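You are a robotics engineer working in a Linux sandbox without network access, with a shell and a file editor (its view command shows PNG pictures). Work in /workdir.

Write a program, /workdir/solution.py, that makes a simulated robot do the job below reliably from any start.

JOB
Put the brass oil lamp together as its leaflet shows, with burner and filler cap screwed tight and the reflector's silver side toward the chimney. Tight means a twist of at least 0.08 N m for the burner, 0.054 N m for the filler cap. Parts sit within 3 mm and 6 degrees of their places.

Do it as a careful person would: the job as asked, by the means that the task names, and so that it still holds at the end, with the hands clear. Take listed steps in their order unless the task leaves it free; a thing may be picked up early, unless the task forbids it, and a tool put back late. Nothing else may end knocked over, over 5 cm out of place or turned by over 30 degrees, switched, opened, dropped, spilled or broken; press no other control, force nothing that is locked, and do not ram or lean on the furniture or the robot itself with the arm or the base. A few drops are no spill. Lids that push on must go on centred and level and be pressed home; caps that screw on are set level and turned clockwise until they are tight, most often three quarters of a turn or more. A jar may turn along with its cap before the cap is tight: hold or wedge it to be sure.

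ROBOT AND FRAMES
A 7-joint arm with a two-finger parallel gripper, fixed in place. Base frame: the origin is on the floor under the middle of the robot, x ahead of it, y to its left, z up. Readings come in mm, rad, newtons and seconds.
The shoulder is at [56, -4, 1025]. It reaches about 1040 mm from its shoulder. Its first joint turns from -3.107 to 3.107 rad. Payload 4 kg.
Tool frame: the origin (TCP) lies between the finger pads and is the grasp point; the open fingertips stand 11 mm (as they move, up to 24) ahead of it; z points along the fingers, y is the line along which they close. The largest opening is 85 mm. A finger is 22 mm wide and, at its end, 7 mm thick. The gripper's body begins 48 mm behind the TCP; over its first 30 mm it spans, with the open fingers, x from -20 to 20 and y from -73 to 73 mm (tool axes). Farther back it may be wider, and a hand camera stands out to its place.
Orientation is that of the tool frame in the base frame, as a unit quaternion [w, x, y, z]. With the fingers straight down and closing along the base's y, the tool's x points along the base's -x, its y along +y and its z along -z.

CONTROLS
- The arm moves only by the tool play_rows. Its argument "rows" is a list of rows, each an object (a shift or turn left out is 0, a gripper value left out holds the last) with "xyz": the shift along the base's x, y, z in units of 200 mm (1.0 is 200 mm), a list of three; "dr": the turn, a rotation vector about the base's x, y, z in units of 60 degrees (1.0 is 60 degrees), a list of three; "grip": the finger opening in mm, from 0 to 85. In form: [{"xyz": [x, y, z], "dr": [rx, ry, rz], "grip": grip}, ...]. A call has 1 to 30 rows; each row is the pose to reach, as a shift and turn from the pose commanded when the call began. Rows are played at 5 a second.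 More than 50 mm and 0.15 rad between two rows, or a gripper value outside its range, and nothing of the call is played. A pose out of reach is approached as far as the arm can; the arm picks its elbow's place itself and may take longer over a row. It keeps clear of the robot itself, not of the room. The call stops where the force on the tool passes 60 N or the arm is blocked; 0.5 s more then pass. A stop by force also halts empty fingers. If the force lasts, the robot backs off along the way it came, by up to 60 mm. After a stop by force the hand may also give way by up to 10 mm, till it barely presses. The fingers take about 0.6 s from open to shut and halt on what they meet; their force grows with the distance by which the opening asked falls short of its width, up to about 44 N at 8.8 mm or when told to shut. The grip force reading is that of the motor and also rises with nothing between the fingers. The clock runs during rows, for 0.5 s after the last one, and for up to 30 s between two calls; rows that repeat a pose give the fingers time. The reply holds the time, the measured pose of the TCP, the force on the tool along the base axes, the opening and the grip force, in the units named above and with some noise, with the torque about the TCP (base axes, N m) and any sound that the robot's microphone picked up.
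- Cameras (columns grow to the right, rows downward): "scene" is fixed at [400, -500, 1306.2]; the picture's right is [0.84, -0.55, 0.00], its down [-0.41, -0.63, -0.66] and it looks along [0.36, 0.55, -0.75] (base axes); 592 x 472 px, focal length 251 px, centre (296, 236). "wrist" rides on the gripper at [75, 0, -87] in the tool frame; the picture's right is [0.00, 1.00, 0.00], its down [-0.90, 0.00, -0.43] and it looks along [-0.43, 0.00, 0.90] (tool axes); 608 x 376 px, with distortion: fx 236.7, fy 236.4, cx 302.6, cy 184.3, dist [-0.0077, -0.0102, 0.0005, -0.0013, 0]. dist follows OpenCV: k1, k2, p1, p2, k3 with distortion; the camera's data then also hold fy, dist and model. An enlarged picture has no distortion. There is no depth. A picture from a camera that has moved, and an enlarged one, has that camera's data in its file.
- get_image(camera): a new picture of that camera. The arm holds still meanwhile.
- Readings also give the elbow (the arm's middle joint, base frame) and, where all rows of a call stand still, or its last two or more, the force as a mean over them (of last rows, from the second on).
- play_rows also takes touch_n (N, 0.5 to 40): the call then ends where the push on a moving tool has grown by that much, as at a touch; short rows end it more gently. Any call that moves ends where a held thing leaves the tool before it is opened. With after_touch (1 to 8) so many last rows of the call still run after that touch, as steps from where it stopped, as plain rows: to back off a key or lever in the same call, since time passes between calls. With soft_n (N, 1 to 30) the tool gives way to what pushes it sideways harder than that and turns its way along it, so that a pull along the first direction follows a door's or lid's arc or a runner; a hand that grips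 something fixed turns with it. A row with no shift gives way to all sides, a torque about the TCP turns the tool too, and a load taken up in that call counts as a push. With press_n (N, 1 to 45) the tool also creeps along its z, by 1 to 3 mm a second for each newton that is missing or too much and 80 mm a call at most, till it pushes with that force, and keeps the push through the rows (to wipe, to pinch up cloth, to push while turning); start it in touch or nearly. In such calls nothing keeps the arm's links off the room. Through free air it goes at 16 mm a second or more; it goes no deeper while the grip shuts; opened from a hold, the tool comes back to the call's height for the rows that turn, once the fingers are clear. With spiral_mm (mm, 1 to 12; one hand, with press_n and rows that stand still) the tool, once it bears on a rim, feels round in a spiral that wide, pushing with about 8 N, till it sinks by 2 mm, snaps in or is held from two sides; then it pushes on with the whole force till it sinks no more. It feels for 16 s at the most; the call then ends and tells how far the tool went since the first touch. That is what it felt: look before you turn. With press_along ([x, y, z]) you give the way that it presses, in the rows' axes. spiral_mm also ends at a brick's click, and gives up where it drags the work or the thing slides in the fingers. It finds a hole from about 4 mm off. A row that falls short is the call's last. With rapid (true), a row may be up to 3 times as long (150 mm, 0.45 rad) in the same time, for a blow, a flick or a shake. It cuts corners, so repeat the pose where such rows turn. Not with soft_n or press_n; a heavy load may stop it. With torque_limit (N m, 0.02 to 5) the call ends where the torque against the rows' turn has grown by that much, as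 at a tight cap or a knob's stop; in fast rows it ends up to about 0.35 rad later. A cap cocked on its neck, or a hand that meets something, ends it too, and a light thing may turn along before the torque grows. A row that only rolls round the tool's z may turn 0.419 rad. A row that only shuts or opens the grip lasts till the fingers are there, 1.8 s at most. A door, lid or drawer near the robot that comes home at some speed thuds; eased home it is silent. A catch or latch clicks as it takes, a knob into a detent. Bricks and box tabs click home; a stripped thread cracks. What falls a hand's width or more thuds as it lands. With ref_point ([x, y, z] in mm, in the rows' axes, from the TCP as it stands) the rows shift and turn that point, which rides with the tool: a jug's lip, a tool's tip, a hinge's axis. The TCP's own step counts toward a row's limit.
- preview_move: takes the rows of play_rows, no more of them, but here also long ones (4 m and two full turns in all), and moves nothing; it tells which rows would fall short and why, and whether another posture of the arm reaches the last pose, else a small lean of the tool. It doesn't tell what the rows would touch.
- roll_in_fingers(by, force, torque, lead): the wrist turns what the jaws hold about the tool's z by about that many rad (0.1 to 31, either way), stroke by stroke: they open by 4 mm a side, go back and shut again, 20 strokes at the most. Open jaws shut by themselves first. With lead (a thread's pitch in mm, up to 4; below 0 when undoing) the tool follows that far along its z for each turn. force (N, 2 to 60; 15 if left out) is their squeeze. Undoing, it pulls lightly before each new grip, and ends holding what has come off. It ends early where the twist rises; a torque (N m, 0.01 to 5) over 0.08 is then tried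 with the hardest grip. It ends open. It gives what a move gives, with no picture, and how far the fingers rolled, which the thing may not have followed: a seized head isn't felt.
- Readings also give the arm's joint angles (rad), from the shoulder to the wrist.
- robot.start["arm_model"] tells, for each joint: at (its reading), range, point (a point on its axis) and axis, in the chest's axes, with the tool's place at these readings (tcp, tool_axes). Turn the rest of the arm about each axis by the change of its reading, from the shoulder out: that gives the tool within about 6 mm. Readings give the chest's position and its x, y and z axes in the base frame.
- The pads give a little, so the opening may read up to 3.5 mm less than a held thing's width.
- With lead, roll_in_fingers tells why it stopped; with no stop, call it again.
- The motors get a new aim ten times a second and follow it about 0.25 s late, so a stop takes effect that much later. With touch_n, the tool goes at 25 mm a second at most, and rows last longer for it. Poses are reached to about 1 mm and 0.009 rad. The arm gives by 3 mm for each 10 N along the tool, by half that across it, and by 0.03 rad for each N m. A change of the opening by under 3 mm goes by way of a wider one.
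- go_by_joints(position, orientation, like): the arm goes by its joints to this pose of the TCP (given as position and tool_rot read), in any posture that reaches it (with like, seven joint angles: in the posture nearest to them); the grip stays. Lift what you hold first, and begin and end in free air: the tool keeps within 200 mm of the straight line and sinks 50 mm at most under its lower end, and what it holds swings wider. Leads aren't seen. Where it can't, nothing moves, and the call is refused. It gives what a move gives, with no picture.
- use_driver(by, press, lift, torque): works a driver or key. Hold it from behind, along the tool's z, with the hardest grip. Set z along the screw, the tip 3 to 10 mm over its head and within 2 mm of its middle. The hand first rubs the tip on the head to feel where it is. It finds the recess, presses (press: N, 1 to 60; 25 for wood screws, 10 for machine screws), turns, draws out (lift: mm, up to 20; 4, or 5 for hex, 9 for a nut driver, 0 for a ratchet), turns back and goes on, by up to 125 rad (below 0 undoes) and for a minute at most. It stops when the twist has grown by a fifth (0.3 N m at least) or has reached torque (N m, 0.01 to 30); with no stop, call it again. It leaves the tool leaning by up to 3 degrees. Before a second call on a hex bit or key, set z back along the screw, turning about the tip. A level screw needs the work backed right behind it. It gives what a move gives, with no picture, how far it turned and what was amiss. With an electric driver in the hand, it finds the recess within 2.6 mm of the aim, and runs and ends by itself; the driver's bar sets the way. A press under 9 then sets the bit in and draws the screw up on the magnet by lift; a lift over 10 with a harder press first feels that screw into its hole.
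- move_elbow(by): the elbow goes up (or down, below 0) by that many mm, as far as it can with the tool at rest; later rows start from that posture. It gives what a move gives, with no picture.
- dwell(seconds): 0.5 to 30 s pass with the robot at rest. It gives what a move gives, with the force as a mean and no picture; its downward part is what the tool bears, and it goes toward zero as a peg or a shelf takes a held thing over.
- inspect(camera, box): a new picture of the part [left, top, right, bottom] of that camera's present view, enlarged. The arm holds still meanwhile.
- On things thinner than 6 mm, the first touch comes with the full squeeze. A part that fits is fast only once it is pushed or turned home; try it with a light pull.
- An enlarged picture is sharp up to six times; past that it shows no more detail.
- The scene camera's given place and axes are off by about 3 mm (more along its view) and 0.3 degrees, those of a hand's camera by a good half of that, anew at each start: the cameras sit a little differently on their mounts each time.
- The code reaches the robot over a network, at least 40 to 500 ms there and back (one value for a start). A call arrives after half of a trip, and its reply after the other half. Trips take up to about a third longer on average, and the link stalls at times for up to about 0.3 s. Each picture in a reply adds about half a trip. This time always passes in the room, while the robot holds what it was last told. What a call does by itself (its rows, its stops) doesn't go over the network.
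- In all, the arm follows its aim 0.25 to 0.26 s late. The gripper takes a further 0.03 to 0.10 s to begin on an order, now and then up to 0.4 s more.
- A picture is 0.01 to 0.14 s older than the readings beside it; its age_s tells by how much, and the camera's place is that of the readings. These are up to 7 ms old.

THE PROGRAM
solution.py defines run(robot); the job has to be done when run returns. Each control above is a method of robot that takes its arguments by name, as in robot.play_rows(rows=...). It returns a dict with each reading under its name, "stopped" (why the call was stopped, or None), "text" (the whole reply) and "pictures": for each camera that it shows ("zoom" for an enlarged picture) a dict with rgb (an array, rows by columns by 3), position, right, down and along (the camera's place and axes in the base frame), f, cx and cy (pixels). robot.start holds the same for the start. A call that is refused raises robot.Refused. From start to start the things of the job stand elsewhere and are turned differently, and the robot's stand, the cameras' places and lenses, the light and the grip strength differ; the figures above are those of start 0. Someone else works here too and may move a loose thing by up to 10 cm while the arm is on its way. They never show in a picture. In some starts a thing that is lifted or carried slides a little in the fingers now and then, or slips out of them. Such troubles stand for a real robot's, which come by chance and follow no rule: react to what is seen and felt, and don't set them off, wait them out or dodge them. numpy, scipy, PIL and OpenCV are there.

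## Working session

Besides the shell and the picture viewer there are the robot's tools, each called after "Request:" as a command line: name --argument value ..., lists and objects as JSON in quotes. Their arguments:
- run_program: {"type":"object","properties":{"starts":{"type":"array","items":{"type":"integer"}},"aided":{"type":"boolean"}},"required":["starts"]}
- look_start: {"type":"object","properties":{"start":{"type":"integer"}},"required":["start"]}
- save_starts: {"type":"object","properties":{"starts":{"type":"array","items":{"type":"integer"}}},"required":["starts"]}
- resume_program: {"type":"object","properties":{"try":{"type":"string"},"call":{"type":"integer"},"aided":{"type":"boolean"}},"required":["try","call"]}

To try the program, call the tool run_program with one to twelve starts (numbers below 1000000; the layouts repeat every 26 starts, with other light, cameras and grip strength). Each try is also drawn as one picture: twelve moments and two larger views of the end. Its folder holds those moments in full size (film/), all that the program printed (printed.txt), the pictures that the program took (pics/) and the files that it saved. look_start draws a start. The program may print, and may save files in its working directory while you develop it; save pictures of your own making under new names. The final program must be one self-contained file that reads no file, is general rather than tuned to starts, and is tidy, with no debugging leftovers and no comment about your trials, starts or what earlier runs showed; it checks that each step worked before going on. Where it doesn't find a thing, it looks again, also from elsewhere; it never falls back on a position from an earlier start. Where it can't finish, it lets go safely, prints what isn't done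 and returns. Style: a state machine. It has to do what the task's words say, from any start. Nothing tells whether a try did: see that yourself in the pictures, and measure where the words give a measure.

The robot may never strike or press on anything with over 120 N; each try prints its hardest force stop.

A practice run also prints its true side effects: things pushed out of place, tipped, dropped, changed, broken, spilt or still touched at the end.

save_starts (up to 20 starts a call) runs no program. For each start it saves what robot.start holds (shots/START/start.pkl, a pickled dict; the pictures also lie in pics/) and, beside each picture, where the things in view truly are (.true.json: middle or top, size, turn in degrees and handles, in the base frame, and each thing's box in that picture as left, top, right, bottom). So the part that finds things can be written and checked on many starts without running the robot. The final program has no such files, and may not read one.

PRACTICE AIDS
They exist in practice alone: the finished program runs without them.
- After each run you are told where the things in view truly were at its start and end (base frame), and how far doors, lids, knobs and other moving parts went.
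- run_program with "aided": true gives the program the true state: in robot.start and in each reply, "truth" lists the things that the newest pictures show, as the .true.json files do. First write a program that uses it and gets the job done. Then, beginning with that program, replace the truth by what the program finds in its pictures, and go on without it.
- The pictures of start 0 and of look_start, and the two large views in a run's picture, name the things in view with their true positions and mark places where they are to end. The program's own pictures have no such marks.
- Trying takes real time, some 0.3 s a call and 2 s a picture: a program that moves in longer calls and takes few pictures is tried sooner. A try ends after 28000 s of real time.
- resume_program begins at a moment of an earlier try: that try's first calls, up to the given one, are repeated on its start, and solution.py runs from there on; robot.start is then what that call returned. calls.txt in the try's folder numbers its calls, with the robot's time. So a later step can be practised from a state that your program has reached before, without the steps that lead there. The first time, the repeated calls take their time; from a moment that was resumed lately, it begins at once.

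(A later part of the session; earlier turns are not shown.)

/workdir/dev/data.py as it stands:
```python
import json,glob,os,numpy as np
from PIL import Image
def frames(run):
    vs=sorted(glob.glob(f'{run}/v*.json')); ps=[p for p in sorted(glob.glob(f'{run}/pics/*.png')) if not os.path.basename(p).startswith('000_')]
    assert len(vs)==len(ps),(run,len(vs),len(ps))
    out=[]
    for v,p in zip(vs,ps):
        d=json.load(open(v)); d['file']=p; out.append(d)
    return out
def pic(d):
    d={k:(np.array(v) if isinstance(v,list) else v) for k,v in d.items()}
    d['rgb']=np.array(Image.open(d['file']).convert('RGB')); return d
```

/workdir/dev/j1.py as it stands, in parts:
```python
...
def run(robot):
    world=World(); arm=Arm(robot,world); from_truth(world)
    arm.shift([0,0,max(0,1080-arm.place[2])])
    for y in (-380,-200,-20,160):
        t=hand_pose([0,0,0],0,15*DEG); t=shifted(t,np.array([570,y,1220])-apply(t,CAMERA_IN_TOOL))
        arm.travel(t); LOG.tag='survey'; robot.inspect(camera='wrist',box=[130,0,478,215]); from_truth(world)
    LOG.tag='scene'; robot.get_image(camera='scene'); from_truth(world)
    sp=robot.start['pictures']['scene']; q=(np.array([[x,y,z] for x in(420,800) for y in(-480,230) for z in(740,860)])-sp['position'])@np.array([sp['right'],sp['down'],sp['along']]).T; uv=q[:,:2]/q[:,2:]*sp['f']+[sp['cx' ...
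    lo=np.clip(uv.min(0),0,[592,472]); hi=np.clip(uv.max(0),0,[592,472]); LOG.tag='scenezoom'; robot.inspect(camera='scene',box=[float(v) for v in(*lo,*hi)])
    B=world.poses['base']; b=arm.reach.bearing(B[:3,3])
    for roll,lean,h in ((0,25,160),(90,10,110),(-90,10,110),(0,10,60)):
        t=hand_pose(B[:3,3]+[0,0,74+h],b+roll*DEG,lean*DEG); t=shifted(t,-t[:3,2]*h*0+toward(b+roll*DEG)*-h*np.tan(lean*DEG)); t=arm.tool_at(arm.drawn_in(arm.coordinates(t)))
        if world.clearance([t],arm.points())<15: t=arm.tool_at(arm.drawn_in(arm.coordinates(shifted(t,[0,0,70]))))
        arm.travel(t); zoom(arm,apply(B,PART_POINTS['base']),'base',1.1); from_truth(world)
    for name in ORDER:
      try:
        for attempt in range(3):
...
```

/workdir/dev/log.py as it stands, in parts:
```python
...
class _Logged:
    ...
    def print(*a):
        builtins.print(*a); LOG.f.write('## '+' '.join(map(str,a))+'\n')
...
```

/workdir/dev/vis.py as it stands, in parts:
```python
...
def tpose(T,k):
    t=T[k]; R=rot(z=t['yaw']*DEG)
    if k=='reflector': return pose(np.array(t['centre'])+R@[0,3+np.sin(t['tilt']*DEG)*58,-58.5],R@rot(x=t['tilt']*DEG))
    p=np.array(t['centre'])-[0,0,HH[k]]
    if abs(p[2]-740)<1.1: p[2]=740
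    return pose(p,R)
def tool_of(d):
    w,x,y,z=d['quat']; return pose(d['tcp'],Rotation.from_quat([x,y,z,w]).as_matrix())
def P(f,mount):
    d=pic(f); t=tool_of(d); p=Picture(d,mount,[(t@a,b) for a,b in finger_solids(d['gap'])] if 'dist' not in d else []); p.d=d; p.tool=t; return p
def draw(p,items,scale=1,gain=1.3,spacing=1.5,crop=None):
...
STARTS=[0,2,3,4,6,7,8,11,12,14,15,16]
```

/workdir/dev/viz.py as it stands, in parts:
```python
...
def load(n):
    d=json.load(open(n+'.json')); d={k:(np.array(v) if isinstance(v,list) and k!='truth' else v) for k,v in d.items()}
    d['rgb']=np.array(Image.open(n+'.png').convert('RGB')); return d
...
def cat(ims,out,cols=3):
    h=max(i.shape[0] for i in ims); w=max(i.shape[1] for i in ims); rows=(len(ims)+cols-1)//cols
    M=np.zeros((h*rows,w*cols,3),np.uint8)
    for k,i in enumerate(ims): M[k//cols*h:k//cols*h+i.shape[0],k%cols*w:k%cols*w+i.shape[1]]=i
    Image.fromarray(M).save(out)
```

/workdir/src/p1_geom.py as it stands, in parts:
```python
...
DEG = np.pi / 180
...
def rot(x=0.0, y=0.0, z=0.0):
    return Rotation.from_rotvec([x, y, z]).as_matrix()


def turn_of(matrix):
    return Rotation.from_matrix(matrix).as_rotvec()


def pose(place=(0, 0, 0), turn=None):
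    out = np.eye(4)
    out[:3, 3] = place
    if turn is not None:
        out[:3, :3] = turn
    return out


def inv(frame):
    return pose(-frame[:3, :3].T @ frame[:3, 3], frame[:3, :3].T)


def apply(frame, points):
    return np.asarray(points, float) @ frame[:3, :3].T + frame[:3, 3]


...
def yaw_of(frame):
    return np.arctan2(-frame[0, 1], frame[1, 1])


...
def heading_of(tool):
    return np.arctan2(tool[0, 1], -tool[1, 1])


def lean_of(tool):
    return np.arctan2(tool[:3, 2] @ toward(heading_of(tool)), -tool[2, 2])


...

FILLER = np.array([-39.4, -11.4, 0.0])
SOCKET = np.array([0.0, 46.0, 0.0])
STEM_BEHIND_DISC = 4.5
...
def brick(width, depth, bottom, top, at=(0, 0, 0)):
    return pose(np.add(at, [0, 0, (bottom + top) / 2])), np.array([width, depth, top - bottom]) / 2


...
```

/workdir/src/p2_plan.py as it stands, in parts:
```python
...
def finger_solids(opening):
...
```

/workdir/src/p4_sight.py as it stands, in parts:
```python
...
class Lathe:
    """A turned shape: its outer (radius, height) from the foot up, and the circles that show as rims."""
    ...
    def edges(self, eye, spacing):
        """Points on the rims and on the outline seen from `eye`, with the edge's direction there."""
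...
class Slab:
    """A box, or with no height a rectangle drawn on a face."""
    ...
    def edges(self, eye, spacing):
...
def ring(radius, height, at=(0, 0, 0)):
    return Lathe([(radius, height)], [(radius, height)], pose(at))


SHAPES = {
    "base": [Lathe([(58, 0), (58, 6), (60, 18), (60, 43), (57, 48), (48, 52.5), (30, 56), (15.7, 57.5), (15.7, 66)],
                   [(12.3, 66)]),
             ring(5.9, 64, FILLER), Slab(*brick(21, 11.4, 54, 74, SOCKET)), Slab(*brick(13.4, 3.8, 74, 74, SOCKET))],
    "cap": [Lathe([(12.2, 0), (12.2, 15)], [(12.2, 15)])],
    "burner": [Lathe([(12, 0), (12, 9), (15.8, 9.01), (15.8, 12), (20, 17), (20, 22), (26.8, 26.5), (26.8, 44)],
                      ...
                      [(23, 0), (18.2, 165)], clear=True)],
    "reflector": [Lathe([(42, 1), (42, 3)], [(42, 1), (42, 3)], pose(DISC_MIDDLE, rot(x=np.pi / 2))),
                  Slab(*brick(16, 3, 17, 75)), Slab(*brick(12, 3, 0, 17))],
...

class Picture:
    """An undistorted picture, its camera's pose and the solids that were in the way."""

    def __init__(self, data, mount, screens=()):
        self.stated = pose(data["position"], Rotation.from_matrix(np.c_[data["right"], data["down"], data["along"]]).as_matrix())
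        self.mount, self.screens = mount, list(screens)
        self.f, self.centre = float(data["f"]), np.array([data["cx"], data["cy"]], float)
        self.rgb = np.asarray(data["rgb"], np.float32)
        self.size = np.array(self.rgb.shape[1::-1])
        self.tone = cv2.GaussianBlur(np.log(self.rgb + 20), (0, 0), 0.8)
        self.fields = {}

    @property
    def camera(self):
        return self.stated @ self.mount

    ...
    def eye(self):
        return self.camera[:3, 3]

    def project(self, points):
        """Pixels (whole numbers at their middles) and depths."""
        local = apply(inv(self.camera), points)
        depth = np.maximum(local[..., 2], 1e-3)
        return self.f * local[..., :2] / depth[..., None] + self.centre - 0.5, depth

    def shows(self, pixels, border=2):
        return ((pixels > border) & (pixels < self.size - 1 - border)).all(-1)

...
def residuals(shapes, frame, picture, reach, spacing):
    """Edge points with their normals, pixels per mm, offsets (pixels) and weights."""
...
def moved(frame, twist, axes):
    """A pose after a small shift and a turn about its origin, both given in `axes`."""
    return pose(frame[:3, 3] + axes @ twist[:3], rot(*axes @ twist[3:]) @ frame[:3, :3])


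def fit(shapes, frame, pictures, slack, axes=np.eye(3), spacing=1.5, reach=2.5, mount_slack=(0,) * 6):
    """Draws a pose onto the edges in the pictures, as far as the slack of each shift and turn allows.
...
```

View /workdir/m.png

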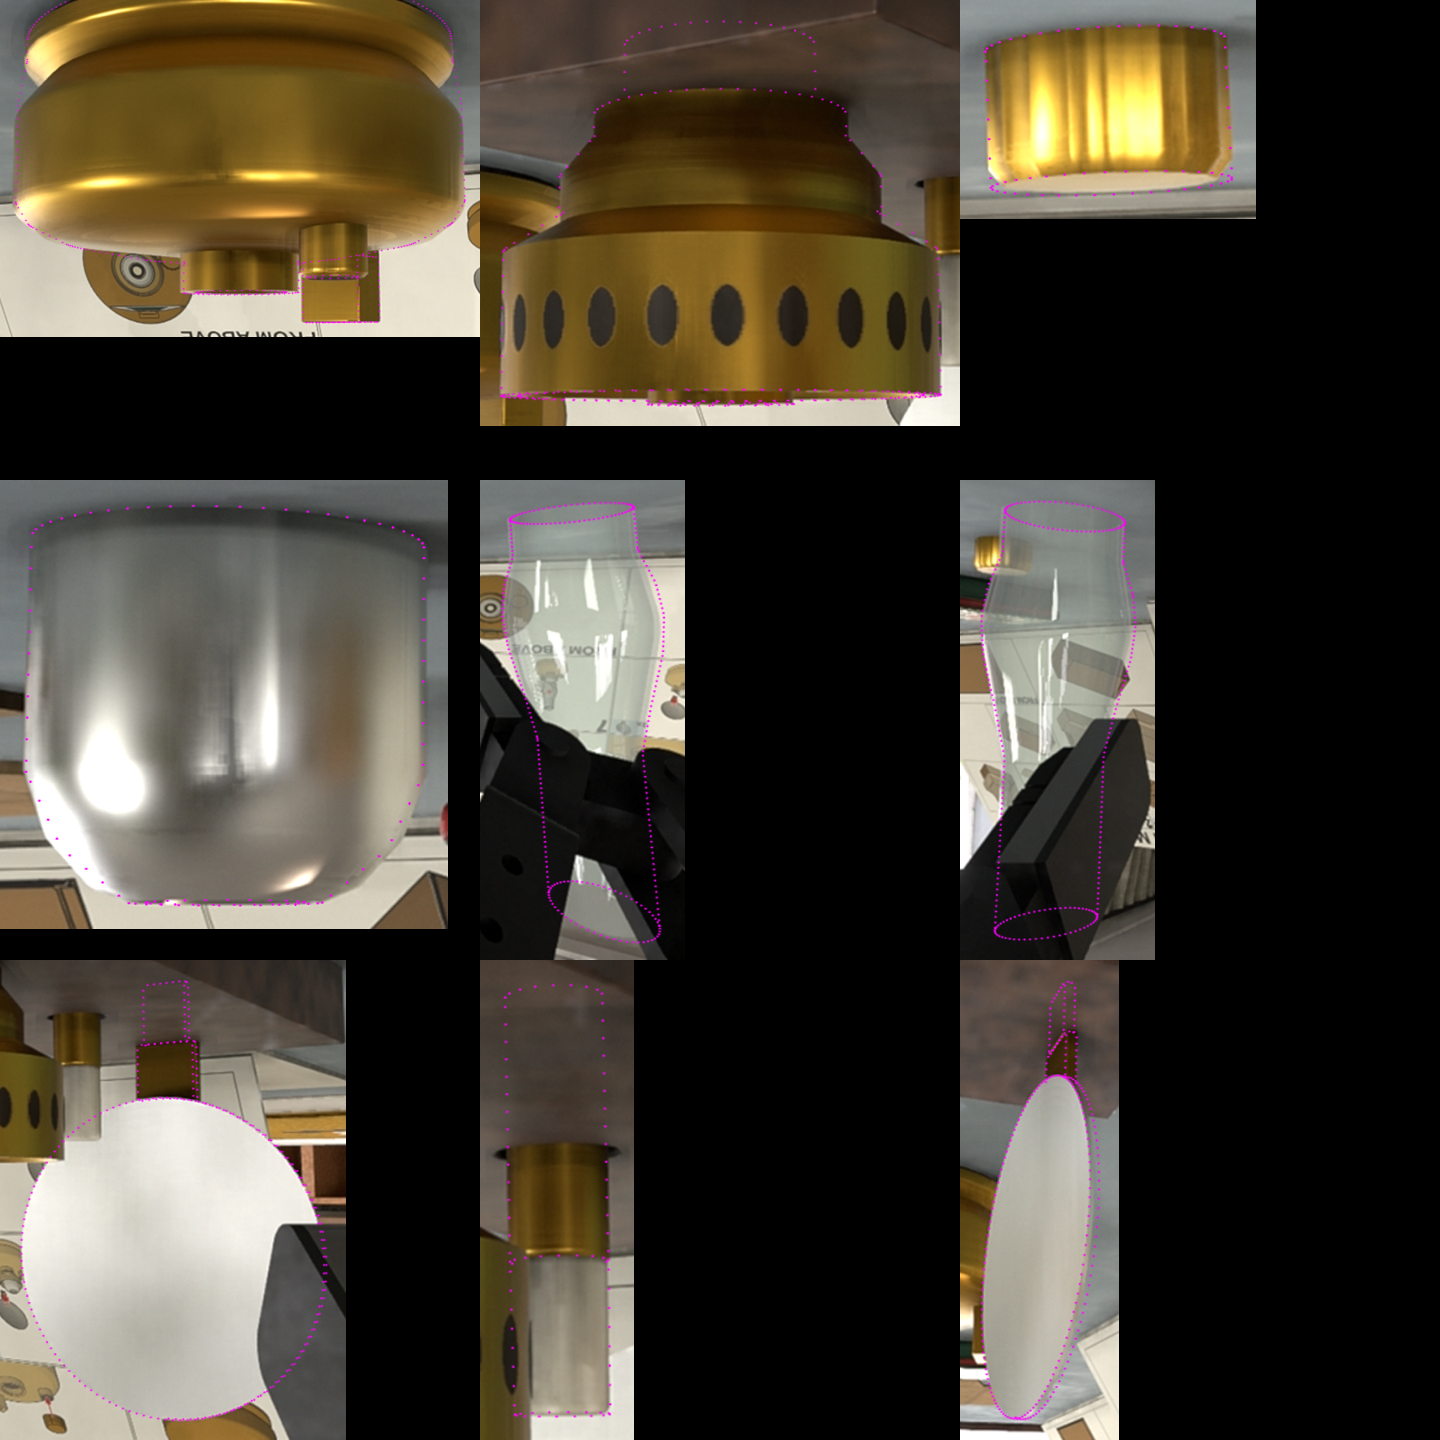

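```bash
cd /workdir && cat > dev/bundle.py <<'E'
from vis import *
from viz import load
from scipy.spatial import cKDTree
def bundle(make,theta,sig,groups,iters=(2,1.5,1,.7,.5,.4,.4),spacing=1.5,mount_sig=None):
    """groups: dict(pics,F,slack,axes,mount(optional free))"""
    names=list(theta); th=np.array([theta[k] for k in names],float); th0=th.copy(); sg=np.array([sig.get(k,1.) for k in names]); n=len(th); eps=.01
    for g in groups: g['gone']=np.zeros(12)
    for w in iters:
        S=make(dict(zip(names,th))); Sp=[make(dict(zip(names,th+eps*np.eye(n)[i]))) for i in range(n)]
        A=np.diag(1/sg**2)*4; b=-(th-th0)/sg**2*4; keep=[]; allr=[]
        for g in groups:
            sl=np.r_[g['slack'],mount_sig if g.get('free') else np.zeros(6)]; ax=g.get('axes',np.eye(3)); F=g['F']
            H=np.zeros((12+n,12+n)); v=np.zeros(12+n); H[:12,:12]=np.eye(12); v[:12]=-g['gone']
            for p in g['pics']:
                r=residuals(S,F,p,w,spacing)
                if not r: continue
                pts,N,gain,off,wt=r; R=p.camera[:3,:3]
                J=np.c_[N@ax,np.cross(pts-F[:3,3],N)@ax,-N@R,-np.cross(pts-p.eye,N)@R]*sl; G=np.zeros((len(pts),n))
                for i in range(n):
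                    q=np.vstack([apply(F@s.frame,s.edges(apply(inv(F@s.frame),p.eye),spacing)[0]) for s in Sp[i]]); d,j=cKDTree(q).query(pts)
                    G[:,i]=np.where(d<6*eps,((q[j]-pts)*N).sum(1)/eps,0)
                J=np.c_[J,G]*gain[:,None]; wt=wt*min(1,(3/np.median(gain))**2); H+=J.T@(J*wt[:,None]); v+=J.T@(wt*off); allr.append(np.median(abs(off/gain)))
            Hi=np.linalg.inv(H[:12,:12]); A+=H[12:,12:]-H[12:,:12]@Hi@H[:12,12:]; b+=v[12:]-H[12:,:12]@Hi@v[:12]; keep.append((g,Hi,H[:12,12:],v[:12],sl,ax))
        d=np.linalg.solve(A,b); th+=d
        for g,Hi,C,v,sl,ax in keep:
            st=Hi@(v-C@d); g['gone']+=st; g['F']=moved(g['F'],(st*sl)[:6],ax)
            if g.get('free'): M=g['pics'][0].mount; M[:]=M@moved(np.eye(4),(st*sl)[6:],np.eye(3))
    print('res',round(np.median(allr),3)); sd=np.sqrt(np.diag(np.linalg.inv(A)))
    print(' '.join(f'{k}={t:.2f}({s:.2f})' for k,t,s in zip(names,th,sd)))
    return dict(zip(names,th))
E
cat > dev/c3.py <<'E'
from bundle import *
import pickle
def make(t):
    F=np.array([t['fx'],t['fy'],0]); S=np.array([t['sx'],t['sy'],0])
    return [Lathe([(t['r0'],0),(t['r0'],t['z0']),(t['rw'],11),(t['r1'],t['z1']),(t['r1'],t['z2']),(t['r3'],46),(t['r4'],50),(45,t['z5']),(30,t['z6']),(t['rn'],57.5),(t['rn'],t['zn'])],[(t['rh'],t['zn'])]),
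      ring(t['rf'],t['zf'],F),Slab(*brick(t['sw'],t['sd'],54,t['zs'],S)),Slab(*brick(t['lw'],t['ld'],t['zs'],t['zs'],S))]
th=dict(fx=-39.4,fy=-11.4,sx=0,sy=46,r0=58,z0=5,rw=52,r1=60,z1=19,z2=42,r3=58.5,r4=54,z5=53.5,z6=56,rn=15.7,zn=66,rh=12.3,rf=5.9,zf=64,sw=21,sd=11.4,zs=74,lw=13.4,ld=3.8)
groups=[];M={}
for s in STARTS:
    fs=frames(f'runs/017_start{s}'); M[s]=np.eye(4); ps=[P(f,M[s]) for f in fs if f['tag'] in('base','survey')]; B=tpose(ps[-1].d['truth'],'base')
    ps=[p for p in ps if p.shows(p.project(B[:3,3])[0],30)]
    F=fit(SHAPES['base'],B,ps,[3,3,0,0,0,.05],reach=4,mount_slack=[2,2,2,.004,.004,.004])
    if s==0: ps.append(Picture(load('runs/006_start0/s_base'),M[s]))
    groups.append(dict(pics=ps,F=F,slack=[3,3,0,0,0,.05],free=True,B=B,s=s))
th=bundle(make,th,dict(sx=.01,zs=.2),groups,mount_sig=[2,2,2,.004,.004,.004],spacing=2,iters=(2,1.5,1,.7,.5,.5))
for g in groups: m=M[g['s']]; print(g['s'],g['F'][:3,3]-g['B'][:3,3],round((yaw_of(g['F'])-yaw_of(g['B']))/DEG,2),m[:3,3],turn_of(m[:3,:3])/DEG)
pickle.dump(M,open('dev/mounts.pkl','wb'))
g=groups[0]; cat([draw(p,[(make(th),g['F'])],1.6,crop=10) for p in g['pics'][-2:]],'m.png',2)
E
time python dev/c3.py
```

```text
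res 0.185
fx=-39.68(0.03) fy=-11.83(0.03) sx=0.00(0.00) sy=46.83(0.02) r0=57.33(0.04) z0=5.55(0.35) rw=51.88(0.27) r1=59.75(0.02) z1=17.11(0.16) z2=43.44(0.07) r3=58.91(0.02) r4=54.04(0.32) z5=52.96(0.19) z6=55.96(0.21) rn=16.06(0.04) zn=65.08(0.05) rh=12.27(0.04) rf=6.27(0.02) zf=63.83(0.07) sw=21.32(0.03) sd=11.73(0.02) zs=73.67(0.05) lw=13.04(0.08) ld=3.64(0.04)
0 [-0.88  0.07  0.  ] -0.31 [ 0.07  0.53 -3.92] [ 0.01  0.07 -0.07]
2 [-0.39 -0.17  0.  ] 0.21 [ 0.21  1.73 -2.17] [ 0.08 -0.1   0.09]
3 [-0.33 -0.4   0.  ] -0.1 [ 0.09 -1.34 -2.23] [ 0.02 -0.05  0.11]
4 [0.41 0.19 0.  ] -0.73 [ 0.67 -0.26 -4.76] [-0.15 -0.08  0.08]
6 [0.96 0.91 0.  ] -0.4 [ 1.6   0.69 -1.88] [-0.16 -0.02 -0.2 ]
7 [ 0.26 -0.58  0.  ] 0.17 [-0.28 -0.23  0.49] [-0.06  0.    0.02]
8 [ 0.27 -0.79  0.  ] 0.48 [-1.13  1.12 -0.4 ] [ 0.02 -0.21  0.01]
11 [-0.25  0.72  0.  ] 0.6 [ 0.2   1.72 -2.99] [ 0.16 -0.1  -0.2 ]
12 [ 0.87 -0.61  0.  ] 0.41 [ 0.16  0.28 -1.47] [-0.05  0.18  0.12]
14 [ 0.55 -0.3   0.  ] -0.07 [0.17 0.12 0.15] [0.11 0.01 0.02]
15 [ 0.33 -1.03  0.  ] 0.24 [ 1.46 -0.33 -0.69] [ 0.07  0.03 -0.16]
16 [ 0.2  -0.55  0.  ] 0.28 [-1.44  0.94 -2.29] [0.08 0.11 0.07]
real	0m31.618s
user	0m30.236s
sys	0m0.602s
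```

```bash
cd /workdir && cat > dev/c4.py <<'E'
from vis import *
import pickle
M=pickle.load(open('dev/mounts.pkl','rb'))
for s in STARTS:
    fs=frames(f'runs/017_start{s}'); A=[];b=[]; o=[]
    for f in fs:
        w=f['tag'].split()
        if w[0] in('lift','over') and w[1] in('cap','burner','dome','wick'):
            t=tool_of(f); c=np.array(f['truth'][w[1]]['centre']); A.append(t[:2,1]); b.append((c-t[:3,3])@t[:3,1])
        if w[0]=='look' and f['kind']=='zoom' and w[1] in('cap','burner','dome'):
            T=tpose(f['truth'],w[1]); F=fit(SHAPES[w[1]],T,[P(f,M[s])],[3,3,0,0,0,0],reach=2,spacing=.8); o.append((T[:2,3]-F[:2,3]))
    print(s,'truth-tool',np.linalg.solve(np.array(A).T@A+.3*np.eye(2),np.array(A).T@b),'rms',round(np.sqrt(np.mean(np.square(b))),2),'truth-seen',*o)
E
python dev/c4.py
```

```text
0 truth-tool [ 0.03 -0.04] rms 0.35 truth-seen [ 0.22 -0.54] [ 0.11 -0.21] [ 0.34 -0.19]
2 truth-tool [0.01 0.11] rms 0.34 truth-seen [-0.52 -0.31] [ 0.05 -0.36] [0.12 0.37]
3 truth-tool [-0.17  0.26] rms 0.41 truth-seen [0.12 0.52] [-0.07  0.37] [0.05 0.72]
4 truth-tool [ 0.29 -0.11] rms 0.42 truth-seen [0.12 0.21] [-0.62  0.35] [-1.01  0.21]
6 truth-tool [ 0.17 -0.16] rms 0.29 truth-seen [-0.39  0.05] [-0.34 -0.39] [-0.65 -0.32]
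7 truth-tool [0.25 0.06] rms 0.27 truth-seen [-0.76  0.01] [0.19 0.44] [-0.87  0.15]
8 truth-tool [-0.31  0.06] rms 0.31 truth-seen [-0.57  0.39] [-0.28  0.37] [-0.69  0.05]
11 truth-tool [ 0.11 -0.03] rms 0.26 truth-seen [-0.54 -0.56] [-0.36 -0.01] [-0.65 -0.58]
12 truth-tool [ 0.01 -0.01] rms 0.16 truth-seen [0.08 0.15] [-0.28  0.16] [-0.16  0.83]
14 truth-tool [-0.35  0.12] rms 0.34 truth-seen [-0.51  0.43] [-0.57  0.53] [-0.21  0.92]
15 truth-tool [-0.28 -0.1 ] rms 0.3 truth-seen [-0.29  0.61] [-0.13  0.34] [-0.33  0.59]
16 truth-tool [-0.13  0.  ] rms 0.3 truth-seen [0.02 0.43] [-0.17  0.59] [-0.48  0.78]
```

```bash
cd /workdir && python - <<'E'
s=open('src/p4_sight.py').read()
a=s.index('    "base": [Lathe'); b=s.index('    "cap": [Lathe')
s=s[:a]+'''    "base": [Lathe([(57.3, 0), (57.3, 5.5), (52, 11), (59.75, 17.1), (59.75, 43.4), (58.9, 46), (54, 50), (45, 53),
                    (30, 56), (16, 57.5), (16, 65.1)], [(12.3, 65.1)]),
             ring(6.3, 63.8, FILLER), Slab(*brick(21.3, 11.7, 54, 73.7, SOCKET)), Slab(*brick(13, 3.6, 73.7, 73.7, SOCKET))],
'''+s[b:]
open('src/p4_sight.py','w').write(s)
s=open('src/p1_geom.py').read()
s=s.replace("[-39.4, -11.4, 0.0]","[-39.7, -11.8, 0.0]").replace("[0.0, 46.0, 0.0]","[0.0, 46.8, 0.0]")
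open('src/p1_geom.py','w').write(s)
E
cat > dev/c5.py <<'E'
from vis import *
import pickle
M=pickle.load(open('dev/mounts.pkl','rb')); ims=[]
for s in (15,6,14):
    fs=frames(f'runs/017_start{s}'); ps=[P(f,M[s]) for f in fs if f['tag'] in('base','survey')]; B=tpose(ps[-1].d['truth'],'base')
    for p in ps:
        if not p.shows(p.project(B[:3,3])[0],30): continue
        F=fit(SHAPES['base'],B,[p],[3,3,0,0,0,.05],reach=2); F2=fit(SHAPES['base'],F,[p],[3,3,9,0,0,.05],reach=1); c=inv(p.tool)@p.stated
        print(s,p.d['tag'],round(heading_of(p.tool)/DEG),round(lean_of(p.tool)/DEG),(F-B)[:2,3],(F2-B)[:3,3],c[:3,3],turn_of(c[:3,:3]@rot(z=-np.pi/2))/DEG,round(p.d['age_s'],2))
        if s==15 and p.d['tag']=='base': ims.append(draw(p,[('base',F)],2,crop=10))
cat(ims[:2],'m.png',2)
E
python dev/c5.py
```

```text
15 survey 0 15 [ 0.27 -0.91] [ 0.48 -1.47  0.74] [ 75.21   0.94 -85.91] [ -0.02 -25.54  -0.01] 0.02
15 survey 0 15 [ 0.52 -0.98] [ 0.59 -1.02 -0.04] [ 74.92   0.35 -85.99] [ -0.05 -25.48  -0.02] 0.05
15 survey 0 15 [ 0.47 -0.87] [ 0.48 -0.89  0.  ] [ 75.17   1.   -86.12] [ -0.02 -25.58  -0.06] 0.02
15 base -1 25 [ 0.3  -1.05] [ 0.3  -1.06  0.01] [ 74.89   0.6  -86.41] [ -0.16 -25.47   0.  ] 0.05
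15 base 88 10 [ 0.29 -1.09] [ 0.35 -1.07  0.57] [ 74.04   0.16 -86.47] [ -0.03 -25.57  -0.03] 0.03
15 base -92 10 [ 0.3  -1.02] [ 0.3  -1.03  0.1 ] [ 75.43  -0.55 -86.44] [ -0.09 -25.36   0.03] 0.05
15 base -1 10 [ 0.43 -0.97] [ 0.48 -0.98  0.15] [ 75.14   0.39 -86.32] [ -0.07 -25.41   0.04] 0.05
6 survey 0 15 [0.75 0.64] [0.75 0.07 1.52] [ 75.06  -0.22 -86.16] [  0.13 -25.41   0.05] 0.04
6 survey 0 15 [1.16 0.95] [ 1.32  0.92 -0.56] [ 75.45  -0.61 -86.17] [  0.11 -25.44   0.09] 0.04
6 survey 0 15 [0.67 0.99] [0.92 1.14 0.22] [ 75.24  -0.66 -86.01] [  0.04 -25.37  -0.02] 0.02
6 base -3 25 [0.93 0.86] [0.91 0.86 0.08] [ 75.06  -0.63 -86.33] [ -0.03 -25.38   0.02] 0.03
6 base 87 10 [0.83 1.01] [0.86 1.03 0.2 ] [ 75.83   0.28 -86.27] [ -0.07 -25.37   0.08] 0.02
6 base -93 10 [1.05 0.96] [ 1.05  0.97 -0.02] [ 74.3   -0.54 -86.2 ] [  0.1  -25.58  -0.02] 0.03
6 base -3 10 [0.91 0.85] [ 0.89  0.86 -0.05] [ 75.29  -0.69 -86.45] [  0.05 -25.35   0.01] 0.04
14 survey 0 15 [ 0.4  -0.33] [-0.08 -1.08  1.4 ] [ 74.98   0.9  -86.59] [  0.03 -25.42   0.01] 0.11
14 survey 0 15 [ 0.56 -0.47] [ 1.03 -0.38 -0.99] [ 75.42   0.99 -86.49] [  0.03 -25.49   0.01] 0.11
14 survey 0 15 [0.5  0.01] [0.08 0.66 1.4 ] [ 74.95   0.29 -86.5 ] [  0.   -25.4    0.04] 0.11
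14 base 1 25 [ 0.57 -0.31] [ 0.57 -0.31  0.02] [ 75.06   0.39 -86.62] [  0.02 -25.39  -0.09] 0.12
14 base 91 10 [ 0.6 -0.3] [ 0.6  -0.29  0.09] [ 74.64   0.25 -86.58] [ -0.04 -25.47  -0.06] 0.12
14 base -89 10 [ 0.54 -0.37] [ 0.54 -0.38  0.14] [ 75.5   -0.52 -86.41] [ -0.11 -25.45  -0.02] 0.12
14 base 1 10 [ 0.44 -0.24] [ 0.45 -0.23  0.09] [ 75.06   0.24 -86.67] [  0.03 -25.42  -0.02] 0.12
```

View /workdir/m.png

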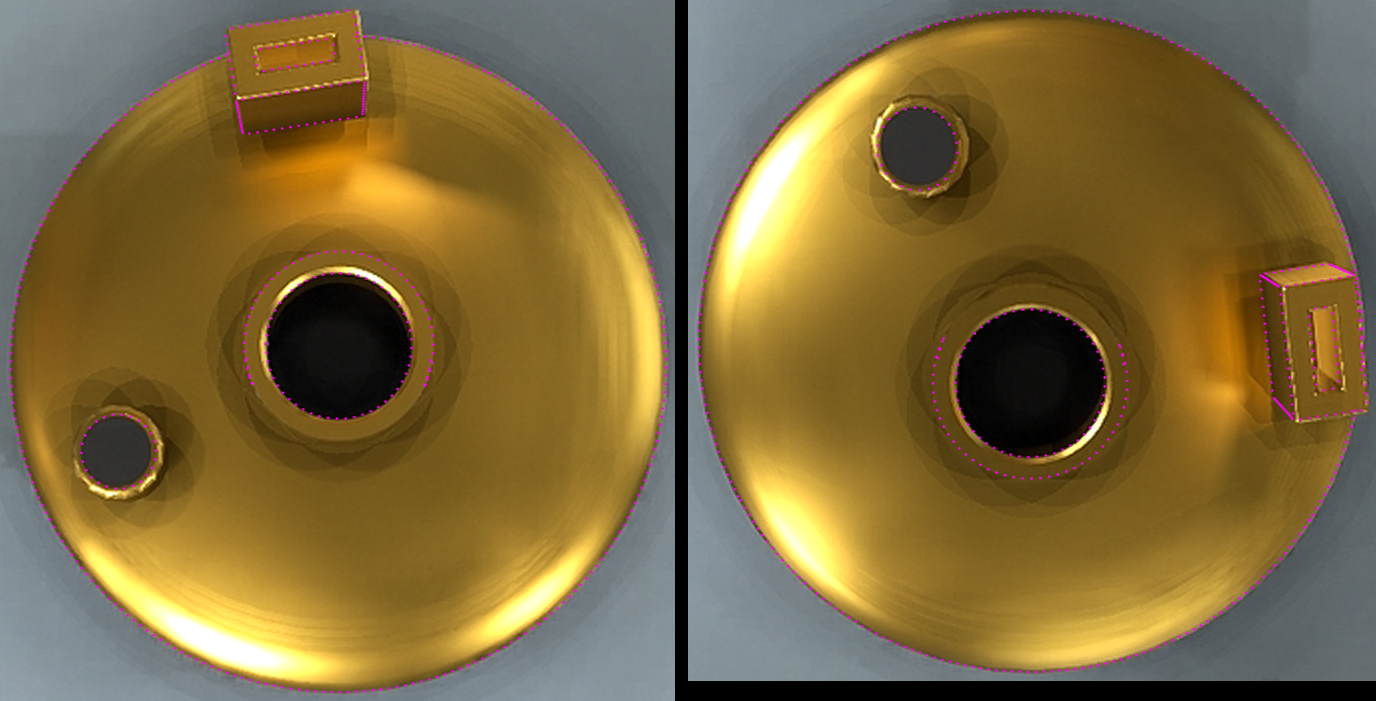

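```bash
cd /workdir && cat > dev/c6.py <<'E'
from vis import *
for s in STARTS:
    fs=[f for f in frames(f'runs/017_start{s}') if f['kind']=='wrist' or (f['kind']=='zoom' and f['tag']!='scenezoom')]
    Rs=[np.c_[f['right'],f['down'],f['along']] for f in fs]; D=np.array([np.subtract(f['position'],f['tcp']) for f in fs])
    A=np.vstack([np.c_[R,np.eye(3)] for R in Rs]); x=np.linalg.lstsq(A,D.ravel(),rcond=None)[0]; r=(A@x-D.ravel()).reshape(-1,3)
    rel=np.array([turn_of(tool_of(f)[:3,:3].T@R@rot(z=-np.pi/2)@rot(y=25.46*DEG)) for f,R in zip(fs,Rs)])/DEG
    Rm=rot(y=-25.46*DEG)@rot(z=np.pi/2)
    print(s,'cam in tool',Rm@x[:3],'base off',x[3:],'sd',r.std(0),'rot',rel.mean(0),rel.std(0))
print(fs[0]['position'],fs[0]['right'],fs[0]['tcp'],fs[0]['quat'])
E
python dev/c6.py
```

```text
0 cam in tool [ 75.02  -0.13 -87.4 ] base off [-0.51  0.37 -1.14] sd [0.16 0.17 0.19] rot [ 0.01 -0.01  0.09] [0.05 0.05 0.05]
2 cam in tool [ 75.    -0.11 -87.39] base off [-0.47 -0.04 -1.03] sd [0.14 0.17 0.18] rot [ 0.04 -0.    0.03] [0.05 0.04 0.04]
3 cam in tool [ 75.02  -0.02 -87.34] base off [-0.44 -0.54 -1.3 ] sd [0.15 0.13 0.17] rot [ 0.01 -0.01  0.  ] [0.04 0.05 0.05]
4 cam in tool [ 74.99  -0.06 -87.04] base off [ 0.54  0.37 -0.78] sd [0.16 0.17 0.18] rot [-0.   -0.04  0.06] [0.04 0.08 0.05]
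6 cam in tool [ 74.99  -0.13 -87.22] base off [ 0.56  0.58 -0.99] sd [0.17 0.22 0.56] rot [0.04 0.07 0.05] [0.06 0.06 0.04]
7 cam in tool [ 75.03  -0.04 -87.38] base off [ 0.03 -0.5  -0.92] sd [0.16 0.17 0.17] rot [-0.01 -0.02  0.02] [0.05 0.03 0.05]
8 cam in tool [ 75.03  -0.07 -87.6 ] base off [ 0.16 -0.54 -1.32] sd [0.15 0.16 0.29] rot [ 0.02 -0.06  0.06] [0.07 0.06 0.04]
11 cam in tool [ 75.08  -0.01 -87.59] base off [ 0.41  0.26 -1.24] sd [0.13 0.21 0.18] rot [ 0.04 -0.07  0.01] [0.06 0.08 0.05]
12 cam in tool [ 74.95  -0.05 -87.75] base off [ 0.18 -0.59 -1.48] sd [0.15 0.15 0.19] rot [-0.01  0.05 -0.01] [0.07 0.07 0.04]
14 cam in tool [ 75.12   0.   -86.94] base off [ 0.2  -0.46 -0.47] sd [0.11 0.26 0.22] rot [ 0.02 -0.01 -0.01] [0.06 0.06 0.04]
15 cam in tool [ 75.07  -0.05 -87.52] base off [ 0.28 -0.7  -1.22] sd [0.15 0.19 0.21] rot [-0.05 -0.06 -0.02] [0.08 0.06 0.05]
16 cam in tool [ 75.02   0.02 -87.69] base off [ 0.04 -0.56 -1.31] sd [0.2  0.15 0.17] rot [ 0.   -0.05  0.01] [0.05 0.05 0.05]
[569.9, -380.1, 1218.9] [-0.0006, -1.0, 0.0009] [519.6, -379.3, 1116.1] [0.0, 0.992, 0.0, 0.129]
```

```bash
cd /workdir && python - <<'E'
s=open('src/p4_sight.py').read()
a=s.index('class Picture:'); b=s.index("        self.f, self.centre")
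s=s[:a]+'''class Picture:
    """An undistorted picture from the hand's camera, with the solids that were in the way."""

    def __init__(self, data, tool, mount, screens=()):
        self.tool, self.mount, self.screens = tool, mount, list(screens)
'''+s[b:]
s=s.replace("return self.stated @ self.mount","return self.tool @ self.mount")
open('src/p4_sight.py','w').write(s)
s=open('dev/vis.py').read()
s=s.replace("p=Picture(d,mount,[(t@a,b) for a,b in finger_solids(d['gap'])] if 'dist' not in d else []); p.d=d; p.tool=t; return p","p=Picture(d,t,mount,[(t@a,b) for a,b in finger_solids(d['gap'])]); p.d=d; return p")
s+='''
NOM=pose([75,0,-87],rot(y=-25.46*DEG)@rot(z=np.pi/2))
def side_pic(n,M,off=(-.5,.37,-.7)):
    from viz import load
    d=load(n); st=pose(d['position']-off,Rotation.from_matrix(np.c_[d['right'],d['down'],d['along']]).as_matrix()); p=Picture(d,st@inv(NOM),M); p.d=d; return p
'''
open('dev/vis.py','w').write(s)
s=open('dev/c3.py').read()
s=s.replace("M[s]=np.eye(4)","M[s]=NOM.copy()").replace("Picture(load('runs/006_start0/s_base'),M[s])","side_pic('runs/006_start0/s_base',M[s])").replace("m=M[g['s']];","m=M[g['s']]@inv(NOM); m[:3,3]=(M[g['s']]-NOM)[:3,3];").replace("zs=.2","zs=1")
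s=s.replace("fx=-39.4,fy=-11.4,sx=0,sy=46,r0=58","fx=-39.7,fy=-11.8,sx=0,sy=46.8,r0=57.5")
open('dev/c3.py','w').write(s)
E
python dev/c3.py
```

```text
res 0.193
fx=-39.94(0.03) fy=-12.00(0.03) sx=0.00(0.00) sy=46.96(0.02) r0=56.86(0.05) z0=5.37(0.31) rw=51.60(0.25) r1=59.72(0.02) z1=17.32(0.17) z2=44.13(0.09) r3=59.17(0.02) r4=54.10(0.27) z5=53.50(0.14) z6=55.86(0.24) rn=16.12(0.01) zn=65.54(0.05) rh=12.26(0.01) rf=6.12(0.02) zf=64.36(0.07) sw=21.39(0.02) sd=11.78(0.02) zs=73.94(0.05) lw=13.16(0.07) ld=3.77(0.03)
0 [-0.36 -0.22  0.  ] 0.01 [ 1.67 -0.15 -3.47] [-0.05 -0.13 -0.14]
2 [ 0.05 -0.42  0.  ] 0.49 [-1.29  0.01 -2.59] [0.01 0.19 0.15]
3 [-0.11  0.21  0.  ] -0.05 [ 2.24 -0.15 -1.19] [-0.02 -0.03  0.1 ]
4 [-0.12  0.08  0.  ] -0.69 [ 2.81 -0.42 -3.79] [-0.06 -0.3  -0.02]
6 [ 0.18 -0.06  0.  ] -0.02 [ 0.24  1.64 -2.08] [ 0.15 -0.13 -0.3 ]
7 [ 0.27 -0.02  0.  ] 0.08 [-0.26 -0.09  0.6 ] [-0.02 -0.04  0.1 ]
8 [ 0.3  -0.38  0.  ] 0.39 [ 0.06 -0.63 -0.57] [ 0.27 -0.19  0.12]
11 [-0.26  0.35  0.  ] 0.5 [ 0.29  0.71 -3.24] [ 0.24  0.03 -0.04]
12 [0.37 0.07 0.  ] 0.21 [-0.4  -0.35 -1.53] [-0.32  0.02  0.05]
14 [0.32 0.01 0.  ] -0.11 [-0.19  0.15 -0.03] [-0.05  0.17  0.06]
15 [0.03 0.06 0.  ] 0.06 [ 0.71  1.06 -0.19] [-0.1  -0.01 -0.05]
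16 [0.31 0.01 0.  ] 0.56 [ 0.79 -1.15 -2.16] [-0.1  -0.08 -0.03]
```

```bash
cd /workdir && python - <<'E'
s=open('src/p4_sight.py').read()
a=s.index('    "base": [Lathe'); b=s.index('    "cap": [Lathe')
s=s[:a]+'''    "base": [Lathe([(57, 0), (57, 5.4), (51.6, 11), (59.7, 17.3), (59.7, 44.1), (59.15, 46), (54, 50), (45, 53.5),
                    (30, 56), (16.1, 57.5), (16.1, 65.5)], [(12.25, 65.5)]),
             ring(6.1, 64.4, FILLER), Slab(*brick(21.4, 11.8, 54, 74, SOCKET)), Slab(*brick(13.2, 3.8, 74, 74, SOCKET))],
'''+s[b:]
open('src/p4_sight.py','w').write(s)
s=open('src/p1_geom.py').read()
s=s.replace("[-39.7, -11.8, 0.0]","[-40.0, -12.0, 0.0]").replace("[0.0, 46.8, 0.0]","[0.0, 47.0, 0.0]")
open('src/p1_geom.py','w').write(s)
E
cat > dev/c7.py <<'E'
from bundle import *
import pickle
M=pickle.load(open('dev/mounts.pkl','rb'))
MAKE={'cap':(lambda t:[Lathe([(t['r'],0),(t['r'],t['z1']),(t['r2'],t['z2'])],[(t['r2'],t['z2'])])],dict(r=12.2,z1=13.5,r2=11.3,z2=15),{}),
'burner':(lambda t:[Lathe([(12,0),(12,9),(t['ra'],9.01),(t['ra'],t['za']),(t['rb'],t['zb']),(t['rb'],t['zc']),(t['r'],t['zd']),(t['r'],t['z'])],[(t['r'],t['z']),(t['ri'],t['z']),(t['rt'],t['zt']),(t['rh'],t['zt'])])],dict(ra=15.8,za=12,rb=20,zb=17,zc=22,r=27,zd=26.5,z=44,ri=24.8,rt=9,zt=45,rh=6.3),{}),
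'dome':(lambda t:[Lathe([(t['r'],0),(t['r'],t['z1']),(t['r2'],27),(t['r3'],32),(t['r4'],34)],[(t['rh'],t['zh'])])],dict(r=18.4,z1=22,r2=17,r3=13.3,r4=9.5,rh=7.5,zh=33.5),{}),
'wick':(lambda t:[Lathe([(t['r'],0),(t['r'],t['z1']),(t['r2'],t['z1']+.01),(t['r2'],t['z2']),(t['r3'],t['z'])],[(t['r'],t['z1']),(t['r3'],t['z'])])],dict(r=5.4,z1=30,r2=5,z2=46,r3=4.5,z=47),{}),
'chimney':(lambda t:[Lathe([(t['r0'],0),(t['r0'],t['z1']),(t['r2'],28),(t['r3'],40),(t['r4'],52),(t['r5'],66),(t['r6'],82),(t['r7'],98),(t['r8'],125),(t['r9'],t['z'])],[(t['r0'],0),(t['r9'],t['z'])],clear=True)],dict(r0=23,z1=16,r2=27,r3=29,r4=28.7,r5=26,r6=22,r7=19,r8=18.3,r9=17.7,z=165),{})}
for k in sys.argv[1:]:
    make,th,sig=MAKE[k]; groups=[]; S=make(th)
    for s in STARTS:
        fs=frames(f'runs/017_start{s}')
        for f in fs:
            if f['kind']!='zoom' or not f['tag'].endswith(' '+k) or f['truth'][k]['tilt']>1.5 and k!='wick': continue
            p=P(f,M[s]); T=tpose(f['truth'],k); w=f['tag'].split()[0]
            if k=='wick' and w in('look','grip'): T[2,3]=744; p.screens.append((tpose(f['truth'],'block')@brick(80,180,0,22)[0],brick(80,180,0,22)[1]))
            if w=='look':
                ps=[p]+[q for q in (P(g,M[s]) for g in fs if g['tag']=='survey' and g['truth'].get(k,{}).get('centre')==f['truth'][k]['centre']) if q.shows(q.project(T[:3,3])[0],20)]*(k in('chimney',))
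                if s==0 and k!='wick': ps.append(side_pic('runs/006_start0/s_'+k,M[s]))
                if s==0 and k=='burner': T[2,3]=753
                groups.append(dict(pics=ps,F=T,T=T,slack=[2,2,0,0,0,0],w=w,s=s))
            elif w=='grip': groups.append(dict(pics=[p],F=T,T=T,slack=[2,2,.05,.003,.003,0],w=w,s=s))
            elif w=='lift': groups.append(dict(pics=[p],F=T,T=T,slack=[2,2,.15,.005,.005,0],w=w,s=s))
    print(k,len(groups)); th=bundle(make,th,sig,groups,spacing={'chimney':3,'burner':1.5}.get(k,.8),iters=(2,1.2,.8,.6,.5,.4))
    for w in('look','grip','lift'):
        e=np.array([g['pics'][0].tool[:3,:3].T@(g['F']-g['T'])[:3,3] for g in groups if g['w']==w]); print(' ',w,e.mean(0),e.std(0))
    pickle.dump([(lambda im:cv2.resize(im,None,fx=330/im.shape[0],fy=330/im.shape[0],interpolation=cv2.INTER_AREA))(draw(g['pics'][0],[(make(th),g['F'])],1.5,crop=25,spacing=1.5)) for g in groups[6:9]],open(f'/tmp/{k}.pkl','wb'))
E
(python dev/c7.py cap burner dome > /tmp/a.txt & python dev/c7.py wick chimney > /tmp/b.txt; wait); cat /tmp/a.txt /tmp/b.txt; python - <<'E'
import sys,pickle; sys.path.insert(0,'dev')
from viz import cat
cat(sum([pickle.load(open(f'/tmp/{k}.pkl','rb')) for k in('cap','burner','dome','wick','chimney')],[]),'m.png',3)
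E
```

```text
cap 36
res 0.13
r=12.24(0.02) z1=12.35(0.11) r2=10.89(0.01) z2=15.15(0.05)
  look [ 0.1  -0.08  0.  ] [0.36 0.31 0.03]
  grip [-0.08  0.05 -0.01] [0.3  0.35 0.03]
  lift [-0.28 -0.05 -0.02] [0.5  0.25 0.05]
burner 33
res 0.088
ra=16.06(0.26) za=12.05(0.41) rb=19.78(0.14) zb=16.94(0.37) zc=22.19(0.36) r=27.05(0.01) zd=26.75(0.06) z=43.96(0.03) ri=25.53(0.02) rt=9.06(0.01) zt=44.96(0.04) rh=6.84(0.02)
  look [-0.04  0.09  0.  ] [0.25 0.34 0.01]
  grip [-0.16 -0.01 -0.01] [0.31 0.15 0.02]
  lift [-0.41  0.   -0.06] [0.3  0.33 0.11]
dome 36
res 0.077
r=18.55(0.02) z1=21.12(0.14) r2=16.94(0.02) r3=13.26(0.04) r4=9.44(0.40) rh=7.75(0.01) zh=33.30(0.05)
  look [0.03 0.08 0.  ] [0.36 0.33 0.  ]
  grip [-0.11  0.06 -0.  ] [0.37 0.35 0.  ]
  lift [ 0.12 -0.09 -0.01] [0.35 0.23 0.05]
wick 36
res 0.105
r=5.59(0.02) z1=29.86(0.15) r2=5.32(0.02) z2=45.72(0.17) r3=4.78(0.02) z=47.00(0.13)
  look [-0.16 -0.18  0.  ] [0.31 0.27 0.  ]
  grip [-0.09 -0.01 -0.  ] [0.16 0.15 0.  ]
  lift [-0.47  0.08  0.  ] [0.44 0.25 0.01]
chimney 35
res 0.401
r0=22.67(0.03) z1=15.80(0.25) r2=26.39(0.07) r3=28.16(0.04) r4=27.98(0.03) r5=25.31(0.07) r6=21.83(0.06) r7=18.89(0.04) r8=18.15(0.03) r9=17.93(0.02) z=165.47(0.06)
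  look [0.29 0.08 0.02] [0.25 0.21 0.06]
  grip [0.28 0.   0.  ] [0.36 0.27 0.01]
  lift [0.64 0.06 0.01] [0.29 0.29 0.04]
```

View /workdir/m.png

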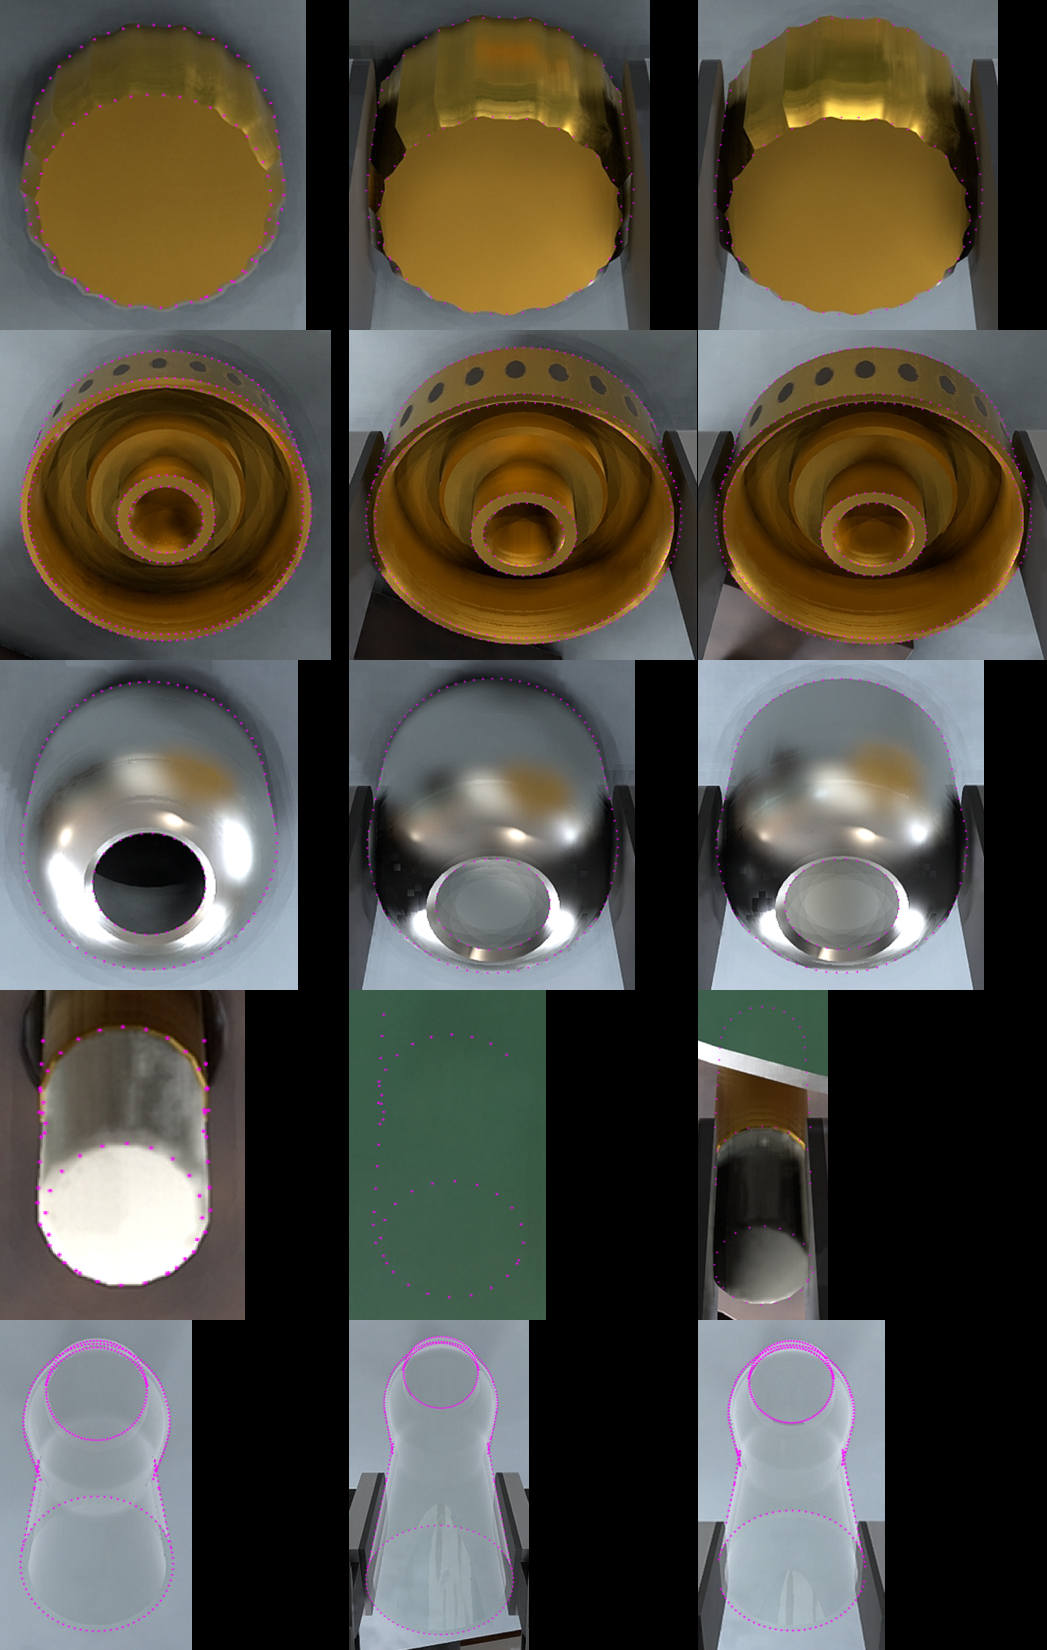

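```bash
cd /workdir && python - <<'E'
s=open('src/p4_sight.py').read()
a=s.index('    "cap": [Lathe'); b=s.index('    "reflector": [Lathe')
s=s[:a]+'''    "cap": [Lathe([(12.25, 0), (12.25, 12.4), (10.9, 15.1)], [(10.9, 15.1)])],
    "burner": [Lathe([(12, 0), (12, 9), (16, 9.01), (16, 12), (20, 17), (20, 22), (27, 26.7), (27, 44)],
                     [(27, 44), (25.5, 44), (9.05, 45), (6.85, 45)])],
    "wick": [Lathe([(5.6, 0), (5.6, 30), (5.3, 30.01), (5.3, 45.7), (4.8, 47)], [(5.6, 30), (4.8, 47)])],
    "dome": [Lathe([(18.55, 0), (18.55, 21.1), (16.95, 27), (13.25, 32), (9.4, 34)], [(7.75, 33.3), (9.4, 34)])],
    "chimney": [Lathe([(22.7, 0), (22.7, 16), (26.4, 28), (28.2, 40), (28, 52), (25.3, 66), (21.8, 82), (18.9, 98),
                       (18.15, 125), (17.95, 165.4)], [(22.7, 0), (17.95, 165.4)], clear=True)],
'''+s[b:]
open('src/p4_sight.py','w').write(s)
E
cat > dev/c8.py <<'E'
from vis import *
import pickle
M=pickle.load(open('dev/mounts.pkl','rb')); ims=[]
for s in (11,14):
    for f in frames(f'runs/017_start{s}'):
        if f['kind']=='zoom' and f['tag'] in('look reflector','lift reflector','over reflector'):
            p=P(f,M[s]); T=tpose(f['truth'],'reflector'); q=p.project(apply(T,[0,0,30]))[0]; x=int(q[0]); im=np.clip(p.rgb*1.5,0,255).astype(np.uint8)[:,max(0,x-45):x+45]
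            ims.append(cv2.resize(im,None,fx=2.6,fy=2.6,interpolation=cv2.INTER_CUBIC))
cat(ims,'m.png',6)
E
python dev/c8.py
```

```text
(no output)
```

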